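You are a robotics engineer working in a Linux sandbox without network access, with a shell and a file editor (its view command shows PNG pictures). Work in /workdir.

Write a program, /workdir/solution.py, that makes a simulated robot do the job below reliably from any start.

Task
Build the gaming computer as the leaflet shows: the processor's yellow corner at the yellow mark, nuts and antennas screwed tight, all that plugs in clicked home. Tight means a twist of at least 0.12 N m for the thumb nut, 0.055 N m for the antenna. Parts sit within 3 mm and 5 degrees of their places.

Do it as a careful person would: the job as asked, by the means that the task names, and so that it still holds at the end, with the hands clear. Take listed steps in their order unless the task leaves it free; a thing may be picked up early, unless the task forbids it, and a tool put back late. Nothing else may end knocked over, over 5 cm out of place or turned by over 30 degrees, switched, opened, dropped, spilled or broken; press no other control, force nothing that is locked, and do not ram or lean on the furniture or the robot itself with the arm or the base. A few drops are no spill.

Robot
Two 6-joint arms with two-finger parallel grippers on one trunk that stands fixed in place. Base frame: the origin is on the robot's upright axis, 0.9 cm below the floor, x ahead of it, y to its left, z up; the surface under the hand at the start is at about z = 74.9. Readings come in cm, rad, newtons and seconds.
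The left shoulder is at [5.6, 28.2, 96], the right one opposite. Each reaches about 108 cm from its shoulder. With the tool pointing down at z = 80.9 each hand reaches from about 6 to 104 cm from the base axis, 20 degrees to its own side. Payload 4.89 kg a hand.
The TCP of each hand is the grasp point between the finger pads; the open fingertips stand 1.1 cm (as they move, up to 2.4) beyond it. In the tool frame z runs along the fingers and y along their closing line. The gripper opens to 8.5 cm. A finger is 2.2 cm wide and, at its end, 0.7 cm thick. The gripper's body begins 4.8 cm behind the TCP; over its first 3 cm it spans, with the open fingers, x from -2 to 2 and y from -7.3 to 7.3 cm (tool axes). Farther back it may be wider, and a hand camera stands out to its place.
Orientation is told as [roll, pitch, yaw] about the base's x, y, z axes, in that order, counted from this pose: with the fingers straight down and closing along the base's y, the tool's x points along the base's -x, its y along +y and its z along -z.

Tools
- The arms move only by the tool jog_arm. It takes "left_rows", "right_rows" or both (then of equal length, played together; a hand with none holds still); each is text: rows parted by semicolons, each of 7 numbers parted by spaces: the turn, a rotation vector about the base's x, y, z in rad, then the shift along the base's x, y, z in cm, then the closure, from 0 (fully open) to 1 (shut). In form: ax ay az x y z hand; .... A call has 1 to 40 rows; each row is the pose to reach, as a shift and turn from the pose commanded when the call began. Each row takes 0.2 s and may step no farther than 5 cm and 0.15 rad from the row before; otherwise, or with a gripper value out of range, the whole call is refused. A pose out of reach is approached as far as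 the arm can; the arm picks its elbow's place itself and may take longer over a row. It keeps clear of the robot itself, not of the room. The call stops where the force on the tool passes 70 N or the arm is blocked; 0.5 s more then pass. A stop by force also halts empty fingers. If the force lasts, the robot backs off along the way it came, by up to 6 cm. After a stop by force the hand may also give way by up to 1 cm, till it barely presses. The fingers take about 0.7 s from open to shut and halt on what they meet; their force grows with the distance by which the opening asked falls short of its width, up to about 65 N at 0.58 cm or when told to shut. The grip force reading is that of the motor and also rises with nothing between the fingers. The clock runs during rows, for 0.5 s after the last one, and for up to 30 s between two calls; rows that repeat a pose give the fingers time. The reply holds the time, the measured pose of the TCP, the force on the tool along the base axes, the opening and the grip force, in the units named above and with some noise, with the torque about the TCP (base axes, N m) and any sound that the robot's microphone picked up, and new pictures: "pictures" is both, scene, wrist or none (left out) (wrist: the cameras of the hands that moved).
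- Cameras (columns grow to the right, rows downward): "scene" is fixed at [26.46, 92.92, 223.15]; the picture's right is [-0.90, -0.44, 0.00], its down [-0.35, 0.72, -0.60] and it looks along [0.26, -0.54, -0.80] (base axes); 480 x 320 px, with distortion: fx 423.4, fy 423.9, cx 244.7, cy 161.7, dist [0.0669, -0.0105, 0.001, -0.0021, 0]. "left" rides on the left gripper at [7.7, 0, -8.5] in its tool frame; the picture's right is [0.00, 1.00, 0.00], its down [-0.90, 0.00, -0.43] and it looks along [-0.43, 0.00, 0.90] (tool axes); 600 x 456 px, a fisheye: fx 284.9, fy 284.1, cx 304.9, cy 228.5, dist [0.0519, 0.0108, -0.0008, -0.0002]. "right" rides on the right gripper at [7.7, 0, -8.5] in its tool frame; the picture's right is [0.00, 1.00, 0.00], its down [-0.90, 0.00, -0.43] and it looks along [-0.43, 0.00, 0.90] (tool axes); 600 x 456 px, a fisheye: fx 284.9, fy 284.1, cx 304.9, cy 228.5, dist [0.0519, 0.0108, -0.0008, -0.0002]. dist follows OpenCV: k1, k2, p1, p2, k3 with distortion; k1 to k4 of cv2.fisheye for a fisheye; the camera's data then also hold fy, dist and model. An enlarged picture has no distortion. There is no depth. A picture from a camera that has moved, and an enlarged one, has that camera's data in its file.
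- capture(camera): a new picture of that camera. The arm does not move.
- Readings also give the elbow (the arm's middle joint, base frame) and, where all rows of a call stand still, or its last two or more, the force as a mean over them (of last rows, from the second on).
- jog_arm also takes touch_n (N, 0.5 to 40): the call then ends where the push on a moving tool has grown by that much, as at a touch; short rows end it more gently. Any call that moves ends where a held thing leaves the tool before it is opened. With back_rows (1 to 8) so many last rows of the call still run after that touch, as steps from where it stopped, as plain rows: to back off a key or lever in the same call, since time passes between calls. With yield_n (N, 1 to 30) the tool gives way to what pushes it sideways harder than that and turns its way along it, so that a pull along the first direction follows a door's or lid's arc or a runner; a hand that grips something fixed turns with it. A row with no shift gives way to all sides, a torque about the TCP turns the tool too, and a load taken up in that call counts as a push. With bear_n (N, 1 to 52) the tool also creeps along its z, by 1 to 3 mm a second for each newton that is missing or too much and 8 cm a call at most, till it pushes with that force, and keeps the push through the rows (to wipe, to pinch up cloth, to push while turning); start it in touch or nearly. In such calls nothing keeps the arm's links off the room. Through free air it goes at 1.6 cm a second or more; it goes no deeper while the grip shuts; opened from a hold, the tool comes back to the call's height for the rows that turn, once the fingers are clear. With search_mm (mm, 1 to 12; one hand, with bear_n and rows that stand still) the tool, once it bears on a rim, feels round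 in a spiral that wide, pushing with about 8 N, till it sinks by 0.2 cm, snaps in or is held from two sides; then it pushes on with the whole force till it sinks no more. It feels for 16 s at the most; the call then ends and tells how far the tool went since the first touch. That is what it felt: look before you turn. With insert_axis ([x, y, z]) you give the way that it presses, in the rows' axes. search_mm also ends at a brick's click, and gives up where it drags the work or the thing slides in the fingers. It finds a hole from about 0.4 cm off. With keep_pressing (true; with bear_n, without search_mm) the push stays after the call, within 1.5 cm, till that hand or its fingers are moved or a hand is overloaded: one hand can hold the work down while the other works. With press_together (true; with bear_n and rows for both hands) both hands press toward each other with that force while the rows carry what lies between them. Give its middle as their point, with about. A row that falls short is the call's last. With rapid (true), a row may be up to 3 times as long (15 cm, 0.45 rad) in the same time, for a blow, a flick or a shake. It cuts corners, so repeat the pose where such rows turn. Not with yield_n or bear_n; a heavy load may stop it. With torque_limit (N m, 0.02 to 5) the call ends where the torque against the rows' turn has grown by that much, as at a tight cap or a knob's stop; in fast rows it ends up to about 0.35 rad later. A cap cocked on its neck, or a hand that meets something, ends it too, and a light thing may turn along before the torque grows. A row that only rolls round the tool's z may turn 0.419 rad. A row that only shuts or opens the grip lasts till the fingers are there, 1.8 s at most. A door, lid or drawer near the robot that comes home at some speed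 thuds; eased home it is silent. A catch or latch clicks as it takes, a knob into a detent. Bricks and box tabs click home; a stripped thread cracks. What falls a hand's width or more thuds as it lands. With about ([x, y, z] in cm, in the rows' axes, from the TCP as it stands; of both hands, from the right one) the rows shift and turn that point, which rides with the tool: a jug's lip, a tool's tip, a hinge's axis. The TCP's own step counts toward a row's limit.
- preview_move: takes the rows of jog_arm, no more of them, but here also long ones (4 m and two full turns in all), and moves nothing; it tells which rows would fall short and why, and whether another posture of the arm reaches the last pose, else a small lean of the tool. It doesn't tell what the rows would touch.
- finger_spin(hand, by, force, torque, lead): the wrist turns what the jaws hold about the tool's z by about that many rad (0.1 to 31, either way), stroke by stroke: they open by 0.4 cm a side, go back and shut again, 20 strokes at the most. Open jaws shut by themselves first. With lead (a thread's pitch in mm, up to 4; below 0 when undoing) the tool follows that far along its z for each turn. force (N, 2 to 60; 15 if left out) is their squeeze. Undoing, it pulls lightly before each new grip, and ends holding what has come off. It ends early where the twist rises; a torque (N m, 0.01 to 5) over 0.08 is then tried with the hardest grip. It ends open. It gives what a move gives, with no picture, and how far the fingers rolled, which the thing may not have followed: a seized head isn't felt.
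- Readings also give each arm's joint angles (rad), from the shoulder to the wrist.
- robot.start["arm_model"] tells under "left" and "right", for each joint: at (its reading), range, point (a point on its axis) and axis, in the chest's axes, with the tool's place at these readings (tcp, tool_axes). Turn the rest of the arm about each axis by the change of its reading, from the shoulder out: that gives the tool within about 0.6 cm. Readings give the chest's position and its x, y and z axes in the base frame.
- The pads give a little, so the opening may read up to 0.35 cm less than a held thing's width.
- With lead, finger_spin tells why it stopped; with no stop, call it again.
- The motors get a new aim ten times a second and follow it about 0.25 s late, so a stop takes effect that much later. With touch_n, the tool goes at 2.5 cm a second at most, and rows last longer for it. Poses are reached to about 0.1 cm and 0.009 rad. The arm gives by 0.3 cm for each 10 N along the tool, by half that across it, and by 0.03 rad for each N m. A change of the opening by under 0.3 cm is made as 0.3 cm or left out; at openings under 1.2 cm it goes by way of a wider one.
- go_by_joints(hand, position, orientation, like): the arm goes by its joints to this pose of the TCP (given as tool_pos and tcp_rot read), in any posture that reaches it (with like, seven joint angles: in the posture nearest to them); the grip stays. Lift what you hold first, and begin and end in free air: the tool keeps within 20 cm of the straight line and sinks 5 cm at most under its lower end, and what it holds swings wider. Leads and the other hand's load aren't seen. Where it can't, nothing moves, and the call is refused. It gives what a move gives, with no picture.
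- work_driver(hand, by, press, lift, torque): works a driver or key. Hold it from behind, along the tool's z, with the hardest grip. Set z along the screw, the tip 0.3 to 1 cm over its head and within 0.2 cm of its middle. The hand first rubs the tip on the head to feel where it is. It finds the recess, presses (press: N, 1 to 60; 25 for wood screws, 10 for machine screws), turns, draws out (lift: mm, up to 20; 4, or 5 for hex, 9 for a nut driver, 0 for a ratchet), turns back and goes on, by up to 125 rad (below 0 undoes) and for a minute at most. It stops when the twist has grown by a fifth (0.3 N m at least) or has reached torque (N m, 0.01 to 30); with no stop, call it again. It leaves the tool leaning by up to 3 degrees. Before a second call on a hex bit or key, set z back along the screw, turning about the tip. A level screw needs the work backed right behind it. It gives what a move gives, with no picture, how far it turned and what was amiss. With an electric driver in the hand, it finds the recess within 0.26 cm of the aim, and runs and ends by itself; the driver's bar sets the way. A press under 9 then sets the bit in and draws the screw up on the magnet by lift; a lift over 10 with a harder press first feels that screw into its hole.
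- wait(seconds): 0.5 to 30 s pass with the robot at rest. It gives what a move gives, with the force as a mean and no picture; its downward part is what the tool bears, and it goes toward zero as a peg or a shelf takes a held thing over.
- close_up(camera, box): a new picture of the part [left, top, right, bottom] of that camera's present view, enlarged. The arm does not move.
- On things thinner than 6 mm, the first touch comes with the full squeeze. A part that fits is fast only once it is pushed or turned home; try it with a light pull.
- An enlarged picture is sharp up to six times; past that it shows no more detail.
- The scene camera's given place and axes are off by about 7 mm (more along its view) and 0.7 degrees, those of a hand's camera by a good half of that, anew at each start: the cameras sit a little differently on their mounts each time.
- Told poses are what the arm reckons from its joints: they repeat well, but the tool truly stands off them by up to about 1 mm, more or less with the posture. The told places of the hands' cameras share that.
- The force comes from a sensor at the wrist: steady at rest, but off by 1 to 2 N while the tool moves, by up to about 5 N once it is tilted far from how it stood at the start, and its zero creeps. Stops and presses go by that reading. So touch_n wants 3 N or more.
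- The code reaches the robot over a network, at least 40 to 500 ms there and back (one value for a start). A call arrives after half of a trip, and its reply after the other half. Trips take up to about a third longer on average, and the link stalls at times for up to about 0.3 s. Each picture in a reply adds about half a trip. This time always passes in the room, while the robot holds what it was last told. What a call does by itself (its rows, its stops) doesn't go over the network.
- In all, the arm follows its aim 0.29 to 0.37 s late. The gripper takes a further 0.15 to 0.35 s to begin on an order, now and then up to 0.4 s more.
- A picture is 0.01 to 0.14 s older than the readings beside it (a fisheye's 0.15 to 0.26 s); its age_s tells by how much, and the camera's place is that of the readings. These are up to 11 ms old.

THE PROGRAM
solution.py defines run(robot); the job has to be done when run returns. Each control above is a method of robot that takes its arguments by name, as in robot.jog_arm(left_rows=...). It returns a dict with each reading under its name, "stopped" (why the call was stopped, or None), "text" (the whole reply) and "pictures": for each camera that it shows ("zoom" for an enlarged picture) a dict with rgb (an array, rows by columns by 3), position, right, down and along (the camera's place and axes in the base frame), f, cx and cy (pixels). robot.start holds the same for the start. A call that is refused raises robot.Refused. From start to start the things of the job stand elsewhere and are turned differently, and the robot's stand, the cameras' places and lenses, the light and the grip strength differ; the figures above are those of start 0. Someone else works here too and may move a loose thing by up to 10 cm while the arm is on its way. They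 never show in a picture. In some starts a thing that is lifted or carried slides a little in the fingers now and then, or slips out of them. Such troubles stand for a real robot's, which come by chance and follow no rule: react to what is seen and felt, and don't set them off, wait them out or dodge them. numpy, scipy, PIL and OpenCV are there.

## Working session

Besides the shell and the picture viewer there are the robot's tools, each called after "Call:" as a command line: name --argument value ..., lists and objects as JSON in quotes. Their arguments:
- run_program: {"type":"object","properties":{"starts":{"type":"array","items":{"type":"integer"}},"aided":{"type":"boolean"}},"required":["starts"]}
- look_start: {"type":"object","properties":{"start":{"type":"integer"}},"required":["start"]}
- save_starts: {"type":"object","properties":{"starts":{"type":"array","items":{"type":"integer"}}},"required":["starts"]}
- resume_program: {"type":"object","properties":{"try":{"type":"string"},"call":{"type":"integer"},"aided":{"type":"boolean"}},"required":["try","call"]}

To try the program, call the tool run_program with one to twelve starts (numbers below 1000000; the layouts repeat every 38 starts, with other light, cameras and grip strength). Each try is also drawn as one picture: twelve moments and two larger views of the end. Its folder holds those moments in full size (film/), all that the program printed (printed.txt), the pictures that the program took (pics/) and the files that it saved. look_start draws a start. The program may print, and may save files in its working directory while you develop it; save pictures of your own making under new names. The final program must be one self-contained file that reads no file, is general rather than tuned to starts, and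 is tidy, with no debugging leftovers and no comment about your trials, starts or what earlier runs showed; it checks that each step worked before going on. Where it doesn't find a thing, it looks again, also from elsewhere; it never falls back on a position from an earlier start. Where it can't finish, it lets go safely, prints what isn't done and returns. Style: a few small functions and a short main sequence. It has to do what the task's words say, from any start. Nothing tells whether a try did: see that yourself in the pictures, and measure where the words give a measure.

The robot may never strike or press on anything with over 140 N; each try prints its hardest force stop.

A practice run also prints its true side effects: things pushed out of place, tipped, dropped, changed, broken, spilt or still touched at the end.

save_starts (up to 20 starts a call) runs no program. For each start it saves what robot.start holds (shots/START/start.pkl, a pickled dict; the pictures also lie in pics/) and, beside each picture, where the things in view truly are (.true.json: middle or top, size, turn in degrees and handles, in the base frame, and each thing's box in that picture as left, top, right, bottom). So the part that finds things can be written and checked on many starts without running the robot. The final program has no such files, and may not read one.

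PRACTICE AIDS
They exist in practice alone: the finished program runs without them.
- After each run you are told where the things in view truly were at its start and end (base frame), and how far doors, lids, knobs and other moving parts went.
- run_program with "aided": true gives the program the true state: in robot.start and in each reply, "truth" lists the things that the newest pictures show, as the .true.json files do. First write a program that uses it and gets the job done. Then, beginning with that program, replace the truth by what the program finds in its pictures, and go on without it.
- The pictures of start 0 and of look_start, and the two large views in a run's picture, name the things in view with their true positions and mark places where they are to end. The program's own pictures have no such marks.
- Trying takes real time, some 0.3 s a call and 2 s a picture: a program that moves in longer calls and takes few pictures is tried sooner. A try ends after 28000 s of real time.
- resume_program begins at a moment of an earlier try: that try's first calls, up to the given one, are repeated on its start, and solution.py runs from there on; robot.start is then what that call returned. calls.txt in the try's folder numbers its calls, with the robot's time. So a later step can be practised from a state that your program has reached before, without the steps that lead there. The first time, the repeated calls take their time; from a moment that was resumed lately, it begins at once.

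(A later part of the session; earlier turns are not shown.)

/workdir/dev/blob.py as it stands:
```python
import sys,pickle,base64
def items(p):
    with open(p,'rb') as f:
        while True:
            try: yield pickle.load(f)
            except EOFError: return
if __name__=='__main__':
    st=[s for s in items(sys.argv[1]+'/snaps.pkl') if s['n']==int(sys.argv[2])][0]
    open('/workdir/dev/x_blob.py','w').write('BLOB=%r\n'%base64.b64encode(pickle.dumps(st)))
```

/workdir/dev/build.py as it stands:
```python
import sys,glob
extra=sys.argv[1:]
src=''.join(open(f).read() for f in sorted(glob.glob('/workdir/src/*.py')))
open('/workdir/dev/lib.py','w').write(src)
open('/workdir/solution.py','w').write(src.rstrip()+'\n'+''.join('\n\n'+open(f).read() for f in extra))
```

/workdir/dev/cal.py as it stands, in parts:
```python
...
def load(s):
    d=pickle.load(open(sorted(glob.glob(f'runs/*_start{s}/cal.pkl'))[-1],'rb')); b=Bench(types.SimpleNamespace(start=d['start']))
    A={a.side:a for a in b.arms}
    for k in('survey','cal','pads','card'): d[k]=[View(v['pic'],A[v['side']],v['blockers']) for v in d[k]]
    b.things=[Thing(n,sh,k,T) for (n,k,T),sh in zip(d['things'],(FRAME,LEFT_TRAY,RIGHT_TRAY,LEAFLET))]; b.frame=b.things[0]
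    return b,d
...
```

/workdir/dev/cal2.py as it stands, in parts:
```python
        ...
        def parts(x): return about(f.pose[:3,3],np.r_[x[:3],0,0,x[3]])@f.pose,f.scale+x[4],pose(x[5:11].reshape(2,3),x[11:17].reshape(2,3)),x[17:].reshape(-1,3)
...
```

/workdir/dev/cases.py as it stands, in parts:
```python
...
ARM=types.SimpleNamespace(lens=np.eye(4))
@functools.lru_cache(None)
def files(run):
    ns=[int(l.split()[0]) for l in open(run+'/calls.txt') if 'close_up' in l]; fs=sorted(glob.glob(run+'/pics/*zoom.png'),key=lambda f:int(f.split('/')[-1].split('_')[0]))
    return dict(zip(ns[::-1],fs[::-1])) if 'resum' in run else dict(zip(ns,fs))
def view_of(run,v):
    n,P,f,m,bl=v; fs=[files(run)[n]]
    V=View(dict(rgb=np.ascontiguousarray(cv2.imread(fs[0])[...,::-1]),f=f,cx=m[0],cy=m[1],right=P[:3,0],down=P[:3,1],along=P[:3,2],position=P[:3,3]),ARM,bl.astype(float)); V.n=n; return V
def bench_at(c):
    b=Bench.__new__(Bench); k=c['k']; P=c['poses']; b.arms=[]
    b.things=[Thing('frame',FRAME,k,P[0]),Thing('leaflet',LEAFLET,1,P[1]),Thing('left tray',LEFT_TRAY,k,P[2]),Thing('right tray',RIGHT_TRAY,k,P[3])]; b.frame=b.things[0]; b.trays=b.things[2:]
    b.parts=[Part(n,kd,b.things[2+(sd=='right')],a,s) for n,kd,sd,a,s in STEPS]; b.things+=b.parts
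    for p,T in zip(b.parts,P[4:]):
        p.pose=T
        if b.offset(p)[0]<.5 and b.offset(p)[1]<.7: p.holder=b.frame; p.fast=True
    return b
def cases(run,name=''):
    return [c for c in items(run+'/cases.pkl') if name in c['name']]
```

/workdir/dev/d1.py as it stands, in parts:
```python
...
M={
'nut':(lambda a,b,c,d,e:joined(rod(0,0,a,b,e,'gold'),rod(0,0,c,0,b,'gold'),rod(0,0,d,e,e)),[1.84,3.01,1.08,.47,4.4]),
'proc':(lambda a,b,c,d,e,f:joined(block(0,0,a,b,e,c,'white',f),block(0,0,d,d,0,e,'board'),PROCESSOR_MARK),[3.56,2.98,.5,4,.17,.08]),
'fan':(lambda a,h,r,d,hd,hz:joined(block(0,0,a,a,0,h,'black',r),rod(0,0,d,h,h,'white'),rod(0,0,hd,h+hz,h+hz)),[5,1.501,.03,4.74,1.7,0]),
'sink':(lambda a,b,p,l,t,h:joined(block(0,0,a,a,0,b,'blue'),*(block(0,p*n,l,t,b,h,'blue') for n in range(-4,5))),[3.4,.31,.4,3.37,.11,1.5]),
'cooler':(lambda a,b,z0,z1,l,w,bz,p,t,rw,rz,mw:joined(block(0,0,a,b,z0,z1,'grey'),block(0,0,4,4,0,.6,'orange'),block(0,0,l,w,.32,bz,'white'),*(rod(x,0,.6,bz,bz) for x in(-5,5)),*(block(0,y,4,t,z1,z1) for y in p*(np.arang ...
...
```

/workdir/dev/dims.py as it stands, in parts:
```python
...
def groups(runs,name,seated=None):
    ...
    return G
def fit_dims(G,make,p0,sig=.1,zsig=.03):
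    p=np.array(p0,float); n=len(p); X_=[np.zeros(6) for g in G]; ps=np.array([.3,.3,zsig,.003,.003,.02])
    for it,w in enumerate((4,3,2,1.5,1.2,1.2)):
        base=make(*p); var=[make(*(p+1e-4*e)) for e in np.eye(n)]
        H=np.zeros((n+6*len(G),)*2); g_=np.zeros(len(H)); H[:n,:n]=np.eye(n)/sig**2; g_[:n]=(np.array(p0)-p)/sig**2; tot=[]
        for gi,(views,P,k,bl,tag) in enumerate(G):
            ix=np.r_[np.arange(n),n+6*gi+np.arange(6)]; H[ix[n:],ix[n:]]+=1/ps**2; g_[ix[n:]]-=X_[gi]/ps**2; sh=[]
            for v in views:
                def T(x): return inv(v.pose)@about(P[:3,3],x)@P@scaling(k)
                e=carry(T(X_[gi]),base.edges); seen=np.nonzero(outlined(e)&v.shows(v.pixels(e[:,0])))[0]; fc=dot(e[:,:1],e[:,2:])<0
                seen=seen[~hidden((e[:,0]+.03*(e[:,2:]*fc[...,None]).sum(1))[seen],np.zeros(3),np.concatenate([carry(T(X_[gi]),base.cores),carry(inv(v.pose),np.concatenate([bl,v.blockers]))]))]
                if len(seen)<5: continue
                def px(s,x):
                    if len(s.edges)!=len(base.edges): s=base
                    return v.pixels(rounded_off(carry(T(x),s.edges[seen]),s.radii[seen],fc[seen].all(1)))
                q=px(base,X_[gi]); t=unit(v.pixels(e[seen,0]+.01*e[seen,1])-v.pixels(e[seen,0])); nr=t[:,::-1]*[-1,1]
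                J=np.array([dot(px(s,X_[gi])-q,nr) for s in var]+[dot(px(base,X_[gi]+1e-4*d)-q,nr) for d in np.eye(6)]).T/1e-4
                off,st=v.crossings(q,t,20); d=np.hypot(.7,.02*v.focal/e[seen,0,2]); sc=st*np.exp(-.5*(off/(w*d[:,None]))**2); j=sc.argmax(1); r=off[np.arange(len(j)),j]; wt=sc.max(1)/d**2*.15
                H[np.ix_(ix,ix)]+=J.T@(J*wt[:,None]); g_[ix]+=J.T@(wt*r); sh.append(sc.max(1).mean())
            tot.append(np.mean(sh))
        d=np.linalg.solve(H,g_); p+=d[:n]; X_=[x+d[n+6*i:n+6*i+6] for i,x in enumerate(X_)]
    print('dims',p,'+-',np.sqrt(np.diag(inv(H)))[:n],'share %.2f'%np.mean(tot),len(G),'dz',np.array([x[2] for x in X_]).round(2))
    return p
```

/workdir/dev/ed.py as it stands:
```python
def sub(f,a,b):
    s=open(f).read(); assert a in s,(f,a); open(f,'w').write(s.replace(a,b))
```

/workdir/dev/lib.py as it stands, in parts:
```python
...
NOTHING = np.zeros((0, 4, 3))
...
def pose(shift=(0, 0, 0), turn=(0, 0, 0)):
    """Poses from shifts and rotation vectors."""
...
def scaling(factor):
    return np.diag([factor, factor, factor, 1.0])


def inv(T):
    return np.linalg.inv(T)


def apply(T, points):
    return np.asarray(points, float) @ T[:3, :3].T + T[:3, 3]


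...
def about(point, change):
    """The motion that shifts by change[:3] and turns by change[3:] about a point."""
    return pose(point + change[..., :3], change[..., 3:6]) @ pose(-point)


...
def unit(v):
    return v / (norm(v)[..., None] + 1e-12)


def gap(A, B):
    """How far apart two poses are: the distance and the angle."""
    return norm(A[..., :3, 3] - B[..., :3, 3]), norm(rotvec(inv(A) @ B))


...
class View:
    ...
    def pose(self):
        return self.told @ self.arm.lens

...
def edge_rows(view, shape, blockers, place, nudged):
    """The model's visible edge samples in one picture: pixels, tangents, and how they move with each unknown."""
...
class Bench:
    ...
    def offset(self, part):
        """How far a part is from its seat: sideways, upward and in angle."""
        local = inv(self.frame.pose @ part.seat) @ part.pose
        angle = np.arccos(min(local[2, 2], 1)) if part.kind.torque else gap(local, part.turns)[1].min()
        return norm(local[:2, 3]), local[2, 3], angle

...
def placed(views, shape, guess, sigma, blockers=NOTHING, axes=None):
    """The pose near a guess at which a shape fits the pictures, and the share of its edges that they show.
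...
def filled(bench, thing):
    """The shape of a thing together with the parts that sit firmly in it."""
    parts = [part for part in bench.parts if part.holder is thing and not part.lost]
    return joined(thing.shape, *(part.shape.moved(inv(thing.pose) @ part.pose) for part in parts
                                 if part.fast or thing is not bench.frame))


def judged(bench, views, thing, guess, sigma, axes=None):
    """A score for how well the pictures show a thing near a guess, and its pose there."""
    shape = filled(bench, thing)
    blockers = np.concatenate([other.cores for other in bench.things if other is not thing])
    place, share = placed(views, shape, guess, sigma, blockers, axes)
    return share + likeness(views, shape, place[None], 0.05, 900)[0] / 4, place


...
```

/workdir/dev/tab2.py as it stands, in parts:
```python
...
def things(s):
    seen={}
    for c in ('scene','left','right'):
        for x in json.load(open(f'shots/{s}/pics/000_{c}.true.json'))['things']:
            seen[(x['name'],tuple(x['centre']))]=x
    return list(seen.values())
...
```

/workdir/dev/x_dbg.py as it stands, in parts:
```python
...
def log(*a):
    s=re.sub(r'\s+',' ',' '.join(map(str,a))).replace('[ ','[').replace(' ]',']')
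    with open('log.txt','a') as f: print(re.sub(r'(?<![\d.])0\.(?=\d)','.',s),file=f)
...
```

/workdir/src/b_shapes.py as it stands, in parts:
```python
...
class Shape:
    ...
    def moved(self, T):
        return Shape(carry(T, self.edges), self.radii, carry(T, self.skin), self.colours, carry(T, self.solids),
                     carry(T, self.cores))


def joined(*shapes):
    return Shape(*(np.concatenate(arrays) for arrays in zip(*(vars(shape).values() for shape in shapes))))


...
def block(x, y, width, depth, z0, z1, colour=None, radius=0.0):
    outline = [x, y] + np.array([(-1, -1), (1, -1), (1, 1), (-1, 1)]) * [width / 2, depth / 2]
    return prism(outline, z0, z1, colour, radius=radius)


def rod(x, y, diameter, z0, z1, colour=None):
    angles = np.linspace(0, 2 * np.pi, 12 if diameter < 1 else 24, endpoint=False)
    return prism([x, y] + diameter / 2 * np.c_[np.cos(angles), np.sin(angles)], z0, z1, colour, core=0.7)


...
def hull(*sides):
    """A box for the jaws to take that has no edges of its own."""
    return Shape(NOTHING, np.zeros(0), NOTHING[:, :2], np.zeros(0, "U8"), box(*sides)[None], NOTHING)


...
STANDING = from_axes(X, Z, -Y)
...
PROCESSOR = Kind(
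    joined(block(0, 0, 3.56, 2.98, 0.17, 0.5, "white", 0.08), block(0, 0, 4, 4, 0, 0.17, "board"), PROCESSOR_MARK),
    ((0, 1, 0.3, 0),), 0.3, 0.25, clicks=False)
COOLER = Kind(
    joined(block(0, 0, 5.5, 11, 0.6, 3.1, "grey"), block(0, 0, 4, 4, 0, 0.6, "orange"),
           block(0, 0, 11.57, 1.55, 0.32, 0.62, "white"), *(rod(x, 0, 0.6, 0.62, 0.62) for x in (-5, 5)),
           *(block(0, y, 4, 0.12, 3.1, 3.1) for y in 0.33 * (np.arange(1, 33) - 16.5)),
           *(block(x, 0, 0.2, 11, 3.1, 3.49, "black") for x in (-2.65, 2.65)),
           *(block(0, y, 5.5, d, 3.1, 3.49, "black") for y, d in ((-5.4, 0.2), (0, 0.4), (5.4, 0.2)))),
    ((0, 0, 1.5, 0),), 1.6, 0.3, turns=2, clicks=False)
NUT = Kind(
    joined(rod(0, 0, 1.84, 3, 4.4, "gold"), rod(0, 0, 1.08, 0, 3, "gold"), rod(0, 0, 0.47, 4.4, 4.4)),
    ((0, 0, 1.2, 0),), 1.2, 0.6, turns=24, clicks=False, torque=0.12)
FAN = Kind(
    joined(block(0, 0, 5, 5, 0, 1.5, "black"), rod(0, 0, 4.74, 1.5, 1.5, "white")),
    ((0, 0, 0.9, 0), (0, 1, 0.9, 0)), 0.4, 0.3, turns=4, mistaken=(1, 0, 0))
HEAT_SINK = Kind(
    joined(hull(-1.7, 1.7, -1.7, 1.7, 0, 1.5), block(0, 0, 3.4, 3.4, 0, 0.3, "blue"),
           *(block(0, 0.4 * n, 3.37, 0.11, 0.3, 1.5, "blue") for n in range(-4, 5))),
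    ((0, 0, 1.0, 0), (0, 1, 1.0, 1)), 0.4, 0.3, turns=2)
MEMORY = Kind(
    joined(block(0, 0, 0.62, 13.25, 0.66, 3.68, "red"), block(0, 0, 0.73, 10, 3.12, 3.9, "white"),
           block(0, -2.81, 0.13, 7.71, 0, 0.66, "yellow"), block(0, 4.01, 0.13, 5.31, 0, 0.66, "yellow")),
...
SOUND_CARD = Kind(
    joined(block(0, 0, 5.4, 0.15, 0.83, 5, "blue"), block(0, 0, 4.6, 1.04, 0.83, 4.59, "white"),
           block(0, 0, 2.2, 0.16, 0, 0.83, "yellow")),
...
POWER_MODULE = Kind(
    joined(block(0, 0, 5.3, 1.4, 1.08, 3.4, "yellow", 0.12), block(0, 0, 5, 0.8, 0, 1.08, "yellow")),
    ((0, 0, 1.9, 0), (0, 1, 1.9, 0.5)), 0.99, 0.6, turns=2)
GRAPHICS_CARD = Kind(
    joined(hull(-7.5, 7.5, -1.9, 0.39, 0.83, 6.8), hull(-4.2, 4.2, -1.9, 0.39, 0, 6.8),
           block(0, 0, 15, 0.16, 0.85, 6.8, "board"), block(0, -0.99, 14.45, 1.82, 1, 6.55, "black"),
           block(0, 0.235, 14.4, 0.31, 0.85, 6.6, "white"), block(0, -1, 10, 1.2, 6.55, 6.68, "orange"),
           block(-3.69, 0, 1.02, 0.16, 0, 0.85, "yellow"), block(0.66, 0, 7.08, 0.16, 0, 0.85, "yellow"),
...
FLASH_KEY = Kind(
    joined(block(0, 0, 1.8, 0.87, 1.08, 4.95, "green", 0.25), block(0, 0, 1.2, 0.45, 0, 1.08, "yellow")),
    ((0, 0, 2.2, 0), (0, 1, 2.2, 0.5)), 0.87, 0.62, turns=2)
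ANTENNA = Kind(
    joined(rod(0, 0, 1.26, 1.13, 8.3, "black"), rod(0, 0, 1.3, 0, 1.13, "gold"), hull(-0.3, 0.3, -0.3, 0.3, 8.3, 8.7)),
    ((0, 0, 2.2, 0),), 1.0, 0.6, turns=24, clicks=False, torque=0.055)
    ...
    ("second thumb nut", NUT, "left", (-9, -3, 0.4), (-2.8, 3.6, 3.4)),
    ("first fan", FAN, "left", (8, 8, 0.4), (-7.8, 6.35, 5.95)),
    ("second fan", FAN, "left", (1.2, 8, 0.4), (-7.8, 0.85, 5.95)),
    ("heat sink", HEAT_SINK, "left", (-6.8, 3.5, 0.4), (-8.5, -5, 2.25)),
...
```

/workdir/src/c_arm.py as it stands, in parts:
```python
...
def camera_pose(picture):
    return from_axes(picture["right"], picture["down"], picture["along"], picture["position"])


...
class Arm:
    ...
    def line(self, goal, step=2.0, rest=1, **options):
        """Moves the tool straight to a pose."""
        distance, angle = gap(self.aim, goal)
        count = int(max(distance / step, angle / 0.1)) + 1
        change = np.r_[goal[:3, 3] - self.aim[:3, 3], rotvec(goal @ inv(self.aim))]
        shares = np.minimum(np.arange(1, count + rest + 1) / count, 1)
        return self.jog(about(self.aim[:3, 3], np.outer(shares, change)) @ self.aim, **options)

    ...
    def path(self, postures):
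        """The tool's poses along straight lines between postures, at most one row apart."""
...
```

```bash
cd /workdir && python - <<'E'
import sys; sys.path.insert(0,'dev')
from ed import sub
sub('dev/dims.py','def fit_dims(G,make,p0,sig=.1,zsig=.03):','def fit_dims(G,make,p0,sig=.1,zsig=.03,rsig=.003,ws=(4,3,2,1.5,1.2,1.2)):')
sub('dev/dims.py','[.3,.3,zsig,.003,.003,.02]','[.3,.3,zsig,rsig,rsig,.02]')
sub('dev/dims.py','enumerate((4,3,2,1.5,1.2,1.2))','enumerate(ws)')
sub('dev/dims.py','''    return p
''','''    return p,[about(g[1][:3,3],x)@g[1] for g,x in zip(G,X_)]
def draw(v,shape,P,bl=NOTHING):
    im=np.ascontiguousarray(v.rgb[...,::-1]); P=inv(v.pose)@P; px,tn,*_=edge_rows(v,shape,np.concatenate([bl,v.blockers]),P,[P])
    for p,t in zip(px,tn): cv2.line(im,tuple(np.rint((p-1.5*t)*16).astype(int).tolist()),tuple(np.rint((p+1.5*t)*16).astype(int).tolist()),(255,0,255),1,8,4)
    return im
''')
open('dev/cases.py','a').write('''
@functools.lru_cache(None)
def lens_of(run): return next(items(run+'/snaps.pkl'))['lens']
@functools.lru_cache(None)
def sides(run):
    S={}
    for l in open(run+'/log.txt'):
        w=l.split()
        if w[0].isdigit() and w[1].endswith('s'): S[int(w[0])]=w[2]
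    return S
def view_at(run,n):
    j=json.load(open(files(run)[n][:-3]+'json')); S=sides(run); sd=S[max(k for k in S if k<n)]
    return view_of(run,(n,camera_pose(j)@lens_of(run)[sd=='r'],j['f'],(j['cx'],j['cy']),NOTHING))
''')
E
cat runs/018_start0/pics/003_zoom.json | tr -d ' \n' | cut -c1-400; cat > dev/d2.py <<'E'
from d1 import *
import re
fit_dims(groups(R,'sink'),M['sink'][0],[3.4,.31,.41,3.4,.12,1.501],ws=(1.5,1,1,1,1,1))
fit_dims(groups(R,'cooler'),M['cooler'][0],[5.52,11.04,.6,3.15,11.57,1.57,.6,.333,.12,.22,3.45,.46],ws=(1.5,1,1,1,1,1))
def card(L,H,z0,sl,sy,s0,s1,r,bl,by,b0,b1,br,ol,oy,ow,oz,fx,fz,fd,hd,hy,t):
    return joined(block(0,0,L,t,z0,H,'board'),block(0,-(sy+.08)/2,sl,sy-.08,s0,s1,'black',r),block(0,(by+.08)/2,bl,by-.08,b0,b1,'white',br),block(0,-oy,ol,ow,s1,oz,'orange'),
      block(-3.69,0,1.02,.16,0,z0,'yellow'),block(.66,0,7.08,.16,0,z0,'yellow'),*(rod(x,fz,d,y,y,c).moved(STANDING) for x in(-fx,fx) for d,y,c in((fd,sy,'grey'),(hd,hy,'orange'))))
G=[]
for run in R:
    cs=cases(run,'graphics')
    for c,c2 in zip(cs,cs[1:]):
        if run.endswith('18') or len(G)>40: continue
        b=bench_at(c); p=b.parts[11]; V=[view_of(run,v) for v in c['views']]
        if run.endswith('5') and c['n']>480: continue
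        s,P=judged(b,V,p,p.pose,c['sigma'],c['axes']); G.append((V,P,c['k'],np.concatenate([o.cores for o in b.things if o is not p]),''))
p,Ps=fit_dims(G,lambda *a:card(15.001,*a),[6.8,.85,14.45,1.9,1,6.55,.25,14.41,.39,.86,6.6,.05,10,1,1.21,6.68,3.6,3.78,5.04,1.63,1.9,.16],zsig=.3,rsig=.02,ws=(4,3,2,1.5,1.2,1,1,1))
ix=np.linspace(0,len(G)-1,6).astype(int); ims=[draw(G[i][0][-1],card(15.001,*p).moved(scaling(G[i][2])),Ps[i],G[i][3]) for i in ix]
cv2.imwrite('dev/m.png',np.vstack([np.hstack(ims[:3]),np.hstack(ims[3:])]))
E
python dev/d2.py
```

```text
{"position":[64.75,27.97,127.71],"right":[-0.0014,1.0,0.0024],"down":[0.8019,-0.0003,0.5974],"along":[0.5974,0.0028,-0.8019],"f":341.8,"cx":302.9,"cy":366.9,"age_s":0.252}
dims [3.345 0.368 0.408 3.354 0.097 1.56 ] +- [0.013 0.021 0.001 0.006 0.004 0.016] share 0.63 6 dz [ 0.03  0.02 -0.02 -0.07  0.02  0.03]
dims [ 5.502 10.973  0.685  3.237 11.527  1.545  0.613  0.33   0.126  0.226  3.453  0.497] +- [0.005 0.007 0.025 0.01  0.015 0.008 0.012 0.    0.002 0.003 0.011 0.008] share 0.82 6 dz [ 0.04  0.02 -0.   -0.04  0.03  0.01]
dims [ 6.777  0.84  14.5    1.899  0.902  6.546  0.173 14.493  0.434  0.886  6.553 -0.052 10.008  1.023  1.204  6.685  3.6    3.78   5.04   1.63   1.9    0.188] +- [0.007 0.005 0.02  0.006 0.017 0.013 0.025 0.012 0.004 0.006 0.007 0.016 0.02  0.004 0.005 0.01  0.1   0.1   0.1   0.1   0.1   0.004] share 0.83 30 dz [-0.09 -0.16 -0.04 -0.01  0.05  0.04  0.02  0.07 -0.01  0.01 -0.08 -0.02  0.03 -0.08  0.04  0.   -0.06  0.03 -0.08 -0.06 -0.09 -0.09 -0.13 -0.05  0.04  0.01  0.13  0.05  0.07  0.02]
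```

```bash
cd /workdir && cat > dev/d3.py <<'E'
from d1 import *
G=groups(R,'sink')
mk=lambda p,t,h,b: M['sink'][0](3.4,b,p,3.4,t,h)
for g in G: fit_dims([g],mk,[.41,.12,1.501,.31],zsig=.2,ws=(2,1.2,.8,.7,.7,.7))
p,Ps=fit_dims(G,mk,[.41,.12,1.501,.31],zsig=.2,ws=(2,1.2,.8,.7,.7,.7))
ims=[draw(G[i][0][-1],mk(*p).moved(scaling(G[i][2])),Ps[i],G[i][3])[90:510,90:510] for i in (0,3)]
cv2.imwrite('dev/m.png',cv2.resize(np.hstack(ims),None,fx=1.6,fy=1.6))
E
python dev/d3.py
```

```text
dims [0.409 0.097 1.499 0.322] +- [0.002 0.01  0.054 0.057] share 0.53 1 dz [0.07]
dims [0.406 0.101 1.484 0.287] +- [0.002 0.008 0.044 0.049] share 0.68 1 dz [0.12]
dims [0.41  0.101 1.51  0.297] +- [0.002 0.009 0.069 0.07 ] share 0.60 1 dz [-0.02]
dims [0.413 0.073 1.475 0.313] +- [0.002 0.01  0.068 0.069] share 0.66 1 dz [-0.09]
dims [0.406 0.072 1.508 0.305] +- [0.002 0.013 0.06  0.063] share 0.48 1 dz [0.14]
dims [0.406 0.095 1.5   0.329] +- [0.002 0.011 0.05  0.055] share 0.57 1 dz [0.14]
dims [0.409 0.094 1.476 0.312] +- [0.001 0.004 0.027 0.03 ] share 0.57 6 dz [ 0.11  0.09  0.04 -0.08  0.14  0.14]
```

View /workdir/dev/m.png

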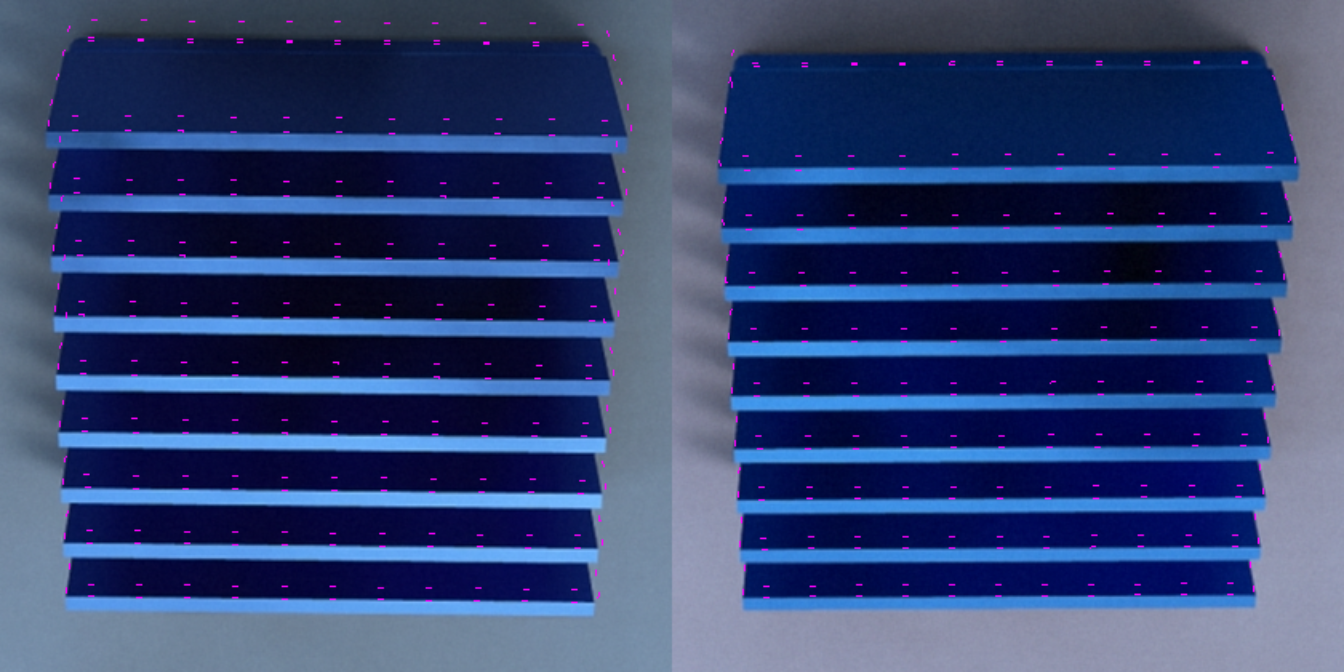

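```bash
cd /workdir && python - <<'E'
import sys; sys.path.insert(0,'dev')
from ed import sub
sub('dev/dims.py','''    p=np.array(p0,float); n=len(p);''','''    G=[(V,placed(V,make(*p0).moved(scaling(k)),P,[.1,.1,min(zsig,.1),rsig,rsig,.01],bl)[0],k,bl,t) for V,P,k,bl,t in G]
    p=np.array(p0,float); n=len(p);''')
E
cat > dev/d3.py <<'E'
from d1 import *
fit_dims(groups(R,'sink'),M['sink'][0],[3.35,.25,.409,3.4,.1,1.501],ws=(1.5,1,1,1,1,1),zsig=.06)
fit_dims(groups(R,'cooler'),M['cooler'][0],[5.51,11.,.62,3.2,11.55,1.55,.61,.331,.125,.225,3.45,.49],ws=(1.5,1,1,1,1,1),zsig=.06)
fit_dims(groups(R,'fan'),M['fan'][0],[5,1.501,0,4.7,1.7,-.05],ws=(1.5,1,1,1,1,1),zsig=.06)
E
python dev/d3.py
```

```text
dims [3.385 0.216 0.41  3.405 0.117 1.477] +- [0.012 0.02  0.001 0.005 0.003 0.019] share 0.88 6 dz [ 0.02 -0.03  0.01  0.    0.02  0.02]
dims [ 5.494 10.941  0.643  3.224 11.511  1.546  0.608  0.33   0.126  0.225  3.454  0.518] +- [0.005 0.007 0.026 0.013 0.015 0.008 0.014 0.    0.002 0.003 0.013 0.008] share 0.82 6 dz [ 0.03  0.03  0.02 -0.    0.02  0.03]
dims [ 5.005  1.498  0.011  4.705  1.701 -0.045] +- [0.008 0.02  0.015 0.006 0.006 0.008] share 0.81 12 dz [-0.   -0.01 -0.02 -0.01  0.01  0.01  0.   -0.   -0.    0.    0.02  0.  ]
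```

```bash
cd /workdir && python - <<'E'
import sys; sys.path.insert(0,'dev')
from ed import sub
f='src/b_shapes.py'
sub(f,'block(0, 0, 3.56, 2.98, 0.17, 0.5, "white", 0.08)','block(0, 0, 3.6, 2.92, 0.17, 0.5, "white", 0.06)')
sub(f,'''    joined(block(0, 0, 5.5, 11, 0.6, 3.1, "grey"), block(0, 0, 4, 4, 0, 0.6, "orange"),
           block(0, 0, 11.57, 1.55, 0.32, 0.62, "white"), *(rod(x, 0, 0.6, 0.62, 0.62) for x in (-5, 5)),
           *(block(0, y, 4, 0.12, 3.1, 3.1) for y in 0.33 * (np.arange(1, 33) - 16.5)),
           *(block(x, 0, 0.2, 11, 3.1, 3.49, "black") for x in (-2.65, 2.65)),
           *(block(0, y, 5.5, d, 3.1, 3.49, "black") for y, d in ((-5.4, 0.2), (0, 0.4), (5.4, 0.2)))),
''','''    joined(block(0, 0, 5.5, 10.96, 0.6, 3.2, "grey"), block(0, 0, 4, 4, 0, 0.6, "orange"),
           block(0, 0, 11.53, 1.55, 0.3, 0.6, "white"), *(rod(x, 0, 0.6, 0.6, 0.6) for x in (-5, 5)),
           *(block(0, y, 4, 0.125, 3.2, 3.2) for y in 0.3305 * (np.arange(1, 33) - 16.5)),
           *(block(x, 0, 0.22, 10.96, 3.2, 3.45, "black") for x in (-2.64, 2.64)),
           *(block(0, y, 5.5, d, 3.2, 3.45, "black") for y, d in ((-5.37, 0.22), (0, 0.5), (5.37, 0.22)))),
''')
sub(f,'rod(0, 0, 1.08, 0, 3, "gold")','rod(0, 0, 1.1, 0, 3, "gold")')
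sub(f,'rod(0, 0, 4.74, 1.5, 1.5, "white")),','rod(0, 0, 4.7, 1.5, 1.5, "white"), rod(0, 0, 1.7, 1.47, 1.47)),')
sub(f,'''block(0, 0, 3.4, 3.4, 0, 0.3, "blue"),
           *(block(0, 0.4 * n, 3.37, 0.11, 0.3, 1.5, "blue")''','''block(0, 0, 3.4, 3.4, 0, 0.23, "blue"),
           *(block(0, 0.41 * n, 3.4, 0.12, 0.23, 1.5, "blue")''')
sub(f,'block(0, 0, 0.62, 13.25, 0.66, 3.68, "red"), block(0, 0, 0.73, 10, 3.12, 3.9, "white")','block(0, 0, 0.66, 13.33, 0.66, 3.62, "red", 0.13), block(0, 0, 0.74, 10.05, 3.12, 3.9, "white", 0.05)')
sub(f,'block(0, 0, 5.4, 0.15, 0.83, 5, "blue"), block(0, 0, 4.6, 1.04, 0.83, 4.59, "white")','block(0, 0, 5.4, 0.16, 0.83, 4.96, "blue"), block(0, 0, 4.6, 1.04, 0.83, 4.55, "white")')
sub(f,'"yellow", 0.12), block(0, 0, 5, 0.8','"yellow", 0.13), block(0, 0, 5, 0.8')
sub(f,'"green", 0.25)','"green", 0.18)')
sub(f,'rod(0, 0, 1.26, 1.13, 8.3, "black"), rod(0, 0, 1.3, 0, 1.13, "gold"), hull(-0.3, 0.3, -0.3, 0.3, 8.3, 8.7)','rod(0, 0, 1.27, 1.13, 8.25, "black"), rod(0, 0, 1.3, 0, 1.13, "gold"), hull(-0.3, 0.3, -0.3, 0.3, 8, 8.7)')
sub(f,'''hull(-7.5, 7.5, -1.9, 0.39, 0.83, 6.8), hull(-4.2, 4.2, -1.9, 0.39, 0, 6.8),
           block(0, 0, 15, 0.16, 0.85, 6.8, "board"), block(0, -0.99, 14.45, 1.82, 1, 6.55, "black"),
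           block(0, 0.235, 14.4, 0.31, 0.85, 6.6, "white"), block(0, -1, 10, 1.2, 6.55, 6.68, "orange"),''','''hull(-7.5, 7.5, -1.9, 0.42, 0.85, 6.8), hull(-4.2, 4.2, -1.9, 0.42, 0, 6.8),
           block(0, 0, 15, 0.17, 0.85, 6.8, "board"), block(0, -0.99, 14.5, 1.82, 0.9, 6.55, "black", 0.18),
           block(0, 0.25, 14.5, 0.34, 0.9, 6.56, "white"), block(0, -1.02, 10, 1.2, 6.55, 6.69, "orange"),''')
sub(f,'(-7.8, 6.35, 5.95)','(-7.8, 6.35, 6)'); sub(f,'(-7.8, 0.85, 5.95)','(-7.8, 0.85, 6)')
E
python dev/build.py dev/x_dbg.py; cat > dev/ev.py <<'E'
# replays recorded watch cases: score at the true place, score when the model is displaced, seated offsets
from cases import *
import collections,time
rng=np.random.default_rng(1); OUT=[]
for run in sys.argv[2:]:
    for c in cases(run):
        if c['n']>800: break
        b=bench_at(c); t=[x for x in b.things if x.name==c['name']][0]
        if t is b.frame and rng.random()>.3: continue
        V=[view_of(run,v) for v in c['views']]
        typ='hand' if c['axes'] is not None else 'seat' if getattr(t,'holder',0) is b.frame else 'see%d'%len(V)
        s,P=judged(b,V,t,t.pose,c['sigma'],c['axes'])
        a=rng.uniform(0,7); wrong=about(t.centre,np.r_[rng.uniform(2.5,7)*np.array([np.cos(a),np.sin(a)]),0,0,0,rng.normal()*.3])@t.pose
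        sw,Pw=judged(b,V,t,wrong,np.multiply(c['sigma'],4),None)
        if gap(Pw,P)[0]<.5: sw=np.nan
        d=(P-t.pose)[:3,3]; t.pose=P
        OUT.append(dict(run=run,n=c['n'],name=t.name,typ=typ,s=s,sw=sw,d=d,o=b.offset(t) if typ=='seat' else None))
pickle.dump(OUT,open(sys.argv[1],'wb'))
E
cat > dev/ev2.py <<'E'
import pickle,collections,numpy as np
np.set_printoptions(precision=2,suppress=True,linewidth=200)
O=pickle.load(open('/tmp/e1.pk','rb'))+pickle.load(open('/tmp/e2.pk','rb')); D=collections.defaultdict(list)
for o in O: D[o['name'].split()[-1]+'G'*('graph' in o['name'])].append(o)
for k,L in D.items():
    out='%-8s'%k[:8]
    for typ in('see1','see2','hand','seat'):
        l=[o for o in L if o['typ']==typ]
        if l: out+=' %s %.2f/%.2f f %.2f/%.2f'%(typ,min(o['s'] for o in l),np.median([o['s'] for o in l]),np.nanmedian([o['sw'] for o in l]),np.nanmax([o['sw'] for o in l]))
    l=np.array([o['o'] for o in L if o['o']])
    print(out.replace('0.','.'),*([np.median(l,0),l.max(0)] if len(l) else []))
E
time (OMP_NUM_THREADS=1 python dev/ev.py /tmp/e1.pk runs/018_start{0,1,3} & OMP_NUM_THREADS=1 python dev/ev.py /tmp/e2.pk runs/018_start{5,18,19}; wait); python dev/ev2.py
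```

```text
processo see1 1.42/1.50 f .04/.40 see2 1.27/1.37 f .16/.35 hand .98/1.11 f .24/.43 seat 1.25/1.41 f .20/.45 [0.03 0.04 0.01] [0.04 0.09 0.01]
cooler   see1 .97/1.08 f .29/.33 see2 .85/.96 f .21/.56 hand .99/1.08 f .34/.49 seat 1.01/1.08 f .30/.47 [0.05 0.03 0.  ] [0.12 0.04 0.01]
frame    see1 .43/.75 f .15/.44 see2 .27/.58 f .10/.29
nut      see1 .91/1.10 f .00/.32 see2 .82/.95 f -.10/.18 hand .82/1.18 f .02/.44 seat .99/1.22 f .17/.44 [0.05 0.17 0.  ] [0.1  0.4  0.01]
fan      see1 1.24/1.38 f .21/.48 see2 .63/1.38 f .15/.47 hand .99/1.13 f .23/.62 seat 1.13/1.26 f .24/.58 [ 0.1  -0.08  0.01] [0.17 0.02 0.01]
sink     see1 1.23/1.26 f .00/.60 see2 .98/1.09 f .04/.27 hand 1.03/1.17 f .15/.56 seat .80/1.23 f .11/.41 [0.03 0.04 0.01] [0.33 0.74 0.05]
stick    see1 .81/1.01 f .23/.76 see2 .74/1.01 f .00/.20 hand .68/.97 f .15/.36 seat .66/1.31 f .22/.98 [0.01 0.03 0.  ] [0.12 0.12 0.02]
module   see1 .92/1.21 f .06/.17 see2 1.02/1.17 f .07/.28 hand .76/.99 f .21/.40 seat .97/1.15 f .20/.33 [0.07 0.05 0.02] [0.11 0.09 0.03]
card     see1 1.08/1.13 f .13/.46 see2 .82/.99 f .03/.11 hand .75/1.01 f .20/.44 seat .96/1.09 f .17/.40 [0.01 0.   0.01] [0.02 0.06 0.02]
cardG    see1 .82/1.00 f .19/.67 see2 .91/1.10 f .15/.52 hand .48/.75 f .19/.43 seat .77/.94 f .11/.31 [0.06 0.08 0.  ] [0.1  0.25 0.01]
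drive    see1 1.20/1.44 f .12/.36 see2 1.16/1.36 f .17/.91 hand 1.02/1.27 f .19/.52 seat .90/1.27 f .32/.43 [0.02 0.   0.01] [0.06 0.03 0.01]
key      see1 1.00/1.01 f .01/.10 see2 .85/.99 f .00/.01 hand .84/.90 f .19/.55 seat .84/1.04 f .05/.29 [0.04 0.13 0.01] [0.08 0.21 0.04]
antenna  see1 .92/1.00 f .03/.15 see2 .66/.93 f -.07/.14 hand .82/.93 f .20/.61 seat .88/.95 f .18/.39 [0.03 0.14 0.  ] [0.09 0.24 0.01]
real	3m6.149s
user	5m47.176s
sys	0m10.619s
```

```bash
cd /workdir && cat > dev/ev3.py <<'E'
from cases import *
import collections
np.set_printoptions(precision=2)
D=collections.defaultdict(list)
for run in sys.argv[2:]:
    for c in cases(run):
        if not any(w in c['name'] for w in sys.argv[1].split(',')) or c['axes'] is not None or len(c['views'])>1: continue
        b=bench_at(c); t=[x for x in b.things if x.name==c['name']][0]
        if t.holder is not b.frame: continue
        V=[view_of(run,v) for v in c['views']]; s,P=judged(b,V,t,t.pose,c['sigma']); S=b.frame.pose@t.seat
        top=lambda T:apply(inv(S)@T,[0,0,t.size[2]]); los=unit(top(S)-apply(inv(S),V[0].pose[:3,3]))
        D[t.name].append('%s%s'%(np.rint(100*(top(P)-top(S))).astype(int),np.rint(los[:2]*10).astype(int)))
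for k,v in D.items(): print(k,' '.join(' '.join(v).split()))
E
python dev/ev3.py fan,module,key,graph,cooler runs/018_start{0,1,3,5,18,19}; python - <<'E'
import sys; sys.path.insert(0,'/workdir/dev')
from dims import *
O=pickle.load(open('/tmp/e1.pk','rb'))+pickle.load(open('/tmp/e2.pk','rb')); L=sorted([o for o in O if o['name']=='frame' and not(o['run'][-1]=='5' and o['n']>480)],key=lambda o:o['s']); ims=[]
print([(o['run'][-2:],o['n'],round(o['s'],2)) for o in L[:12]])
for run,n in (('runs/018_start5',473),('runs/018_start1',80)):
    c=[c for c in cases(run,'frame') if c['n']==n][0]; b=bench_at(c); V=[view_of(run,v) for v in c['views']]; s,P=judged(b,V,b.frame,b.frame.pose,c['sigma']); print(s)
    ims+=[draw(v,filled(b,b.frame),P,np.concatenate([o.cores for o in b.things[1:]])) for v in V]
cv2.imwrite('dev/m.png',np.vstack([np.hstack(ims[:2]),np.hstack(ims[2:])]))
E
```

```text
cooler [0 3 4][0 5] [3 7 2][0 5] [ 6 -3 4][0 5] [-11 5 2][0 8] [4 0 2][0 7] [-1 0 4][0 6]
first fan [ 2 -10 -13][6 0] [ 0 -7 -15][6 0] [ 5 -10 -1][6 0] [ -6 -12 -8][ 0 -6] [-10 -7 1][-7 0] [ 0 2 -11][0 8] [-10 -9 -6][ 0 -5]
second fan [-3 -9 -3][ 0 -5] [ -8 -1 -11][0 6] [-5 -3 2][0 7] [ -4 -11 -8][ 0 -6] [-16 -8 -18][0 8] [-5 -2 -9][0 7] [-10 -3 -6][0 7]
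power module [-1 -2 5][0 6] [-2 -5 2][0 6] [-6 -5 9][0 6] [-1 1 4][0 5] [ 0 -1 6][0 7] [0 0 4][ 0 -6]
graphics card [-2 0 4][-4 0] [0 2 8][5 1] [-6 3 25][6 1] [-1 4 8][ 0 -6]
flash key [-1 2 2][0 8] [ 0 14 20][0 8] [ 1 -1 13][9 0]
[('t5', 473, np.float64(0.27)), ('19', 665, np.float64(0.4)), ('t5', 469, np.float64(0.43)), ('t1', 80, np.float64(0.44)), ('t3', 400, np.float64(0.47)), ('t3', 417, np.float64(0.49)), ('19', 530, np.float64(0.49)), ('19', 545, np.float64(0.49)), ('t3', 745, np.float64(0.49)), ('t3', 411, np.float64(0.5)), ('18', 386, np.float64(0.5)), ('t5', 327, np.float64(0.5))]
0.30155733578254834
0.4508112243866827
```

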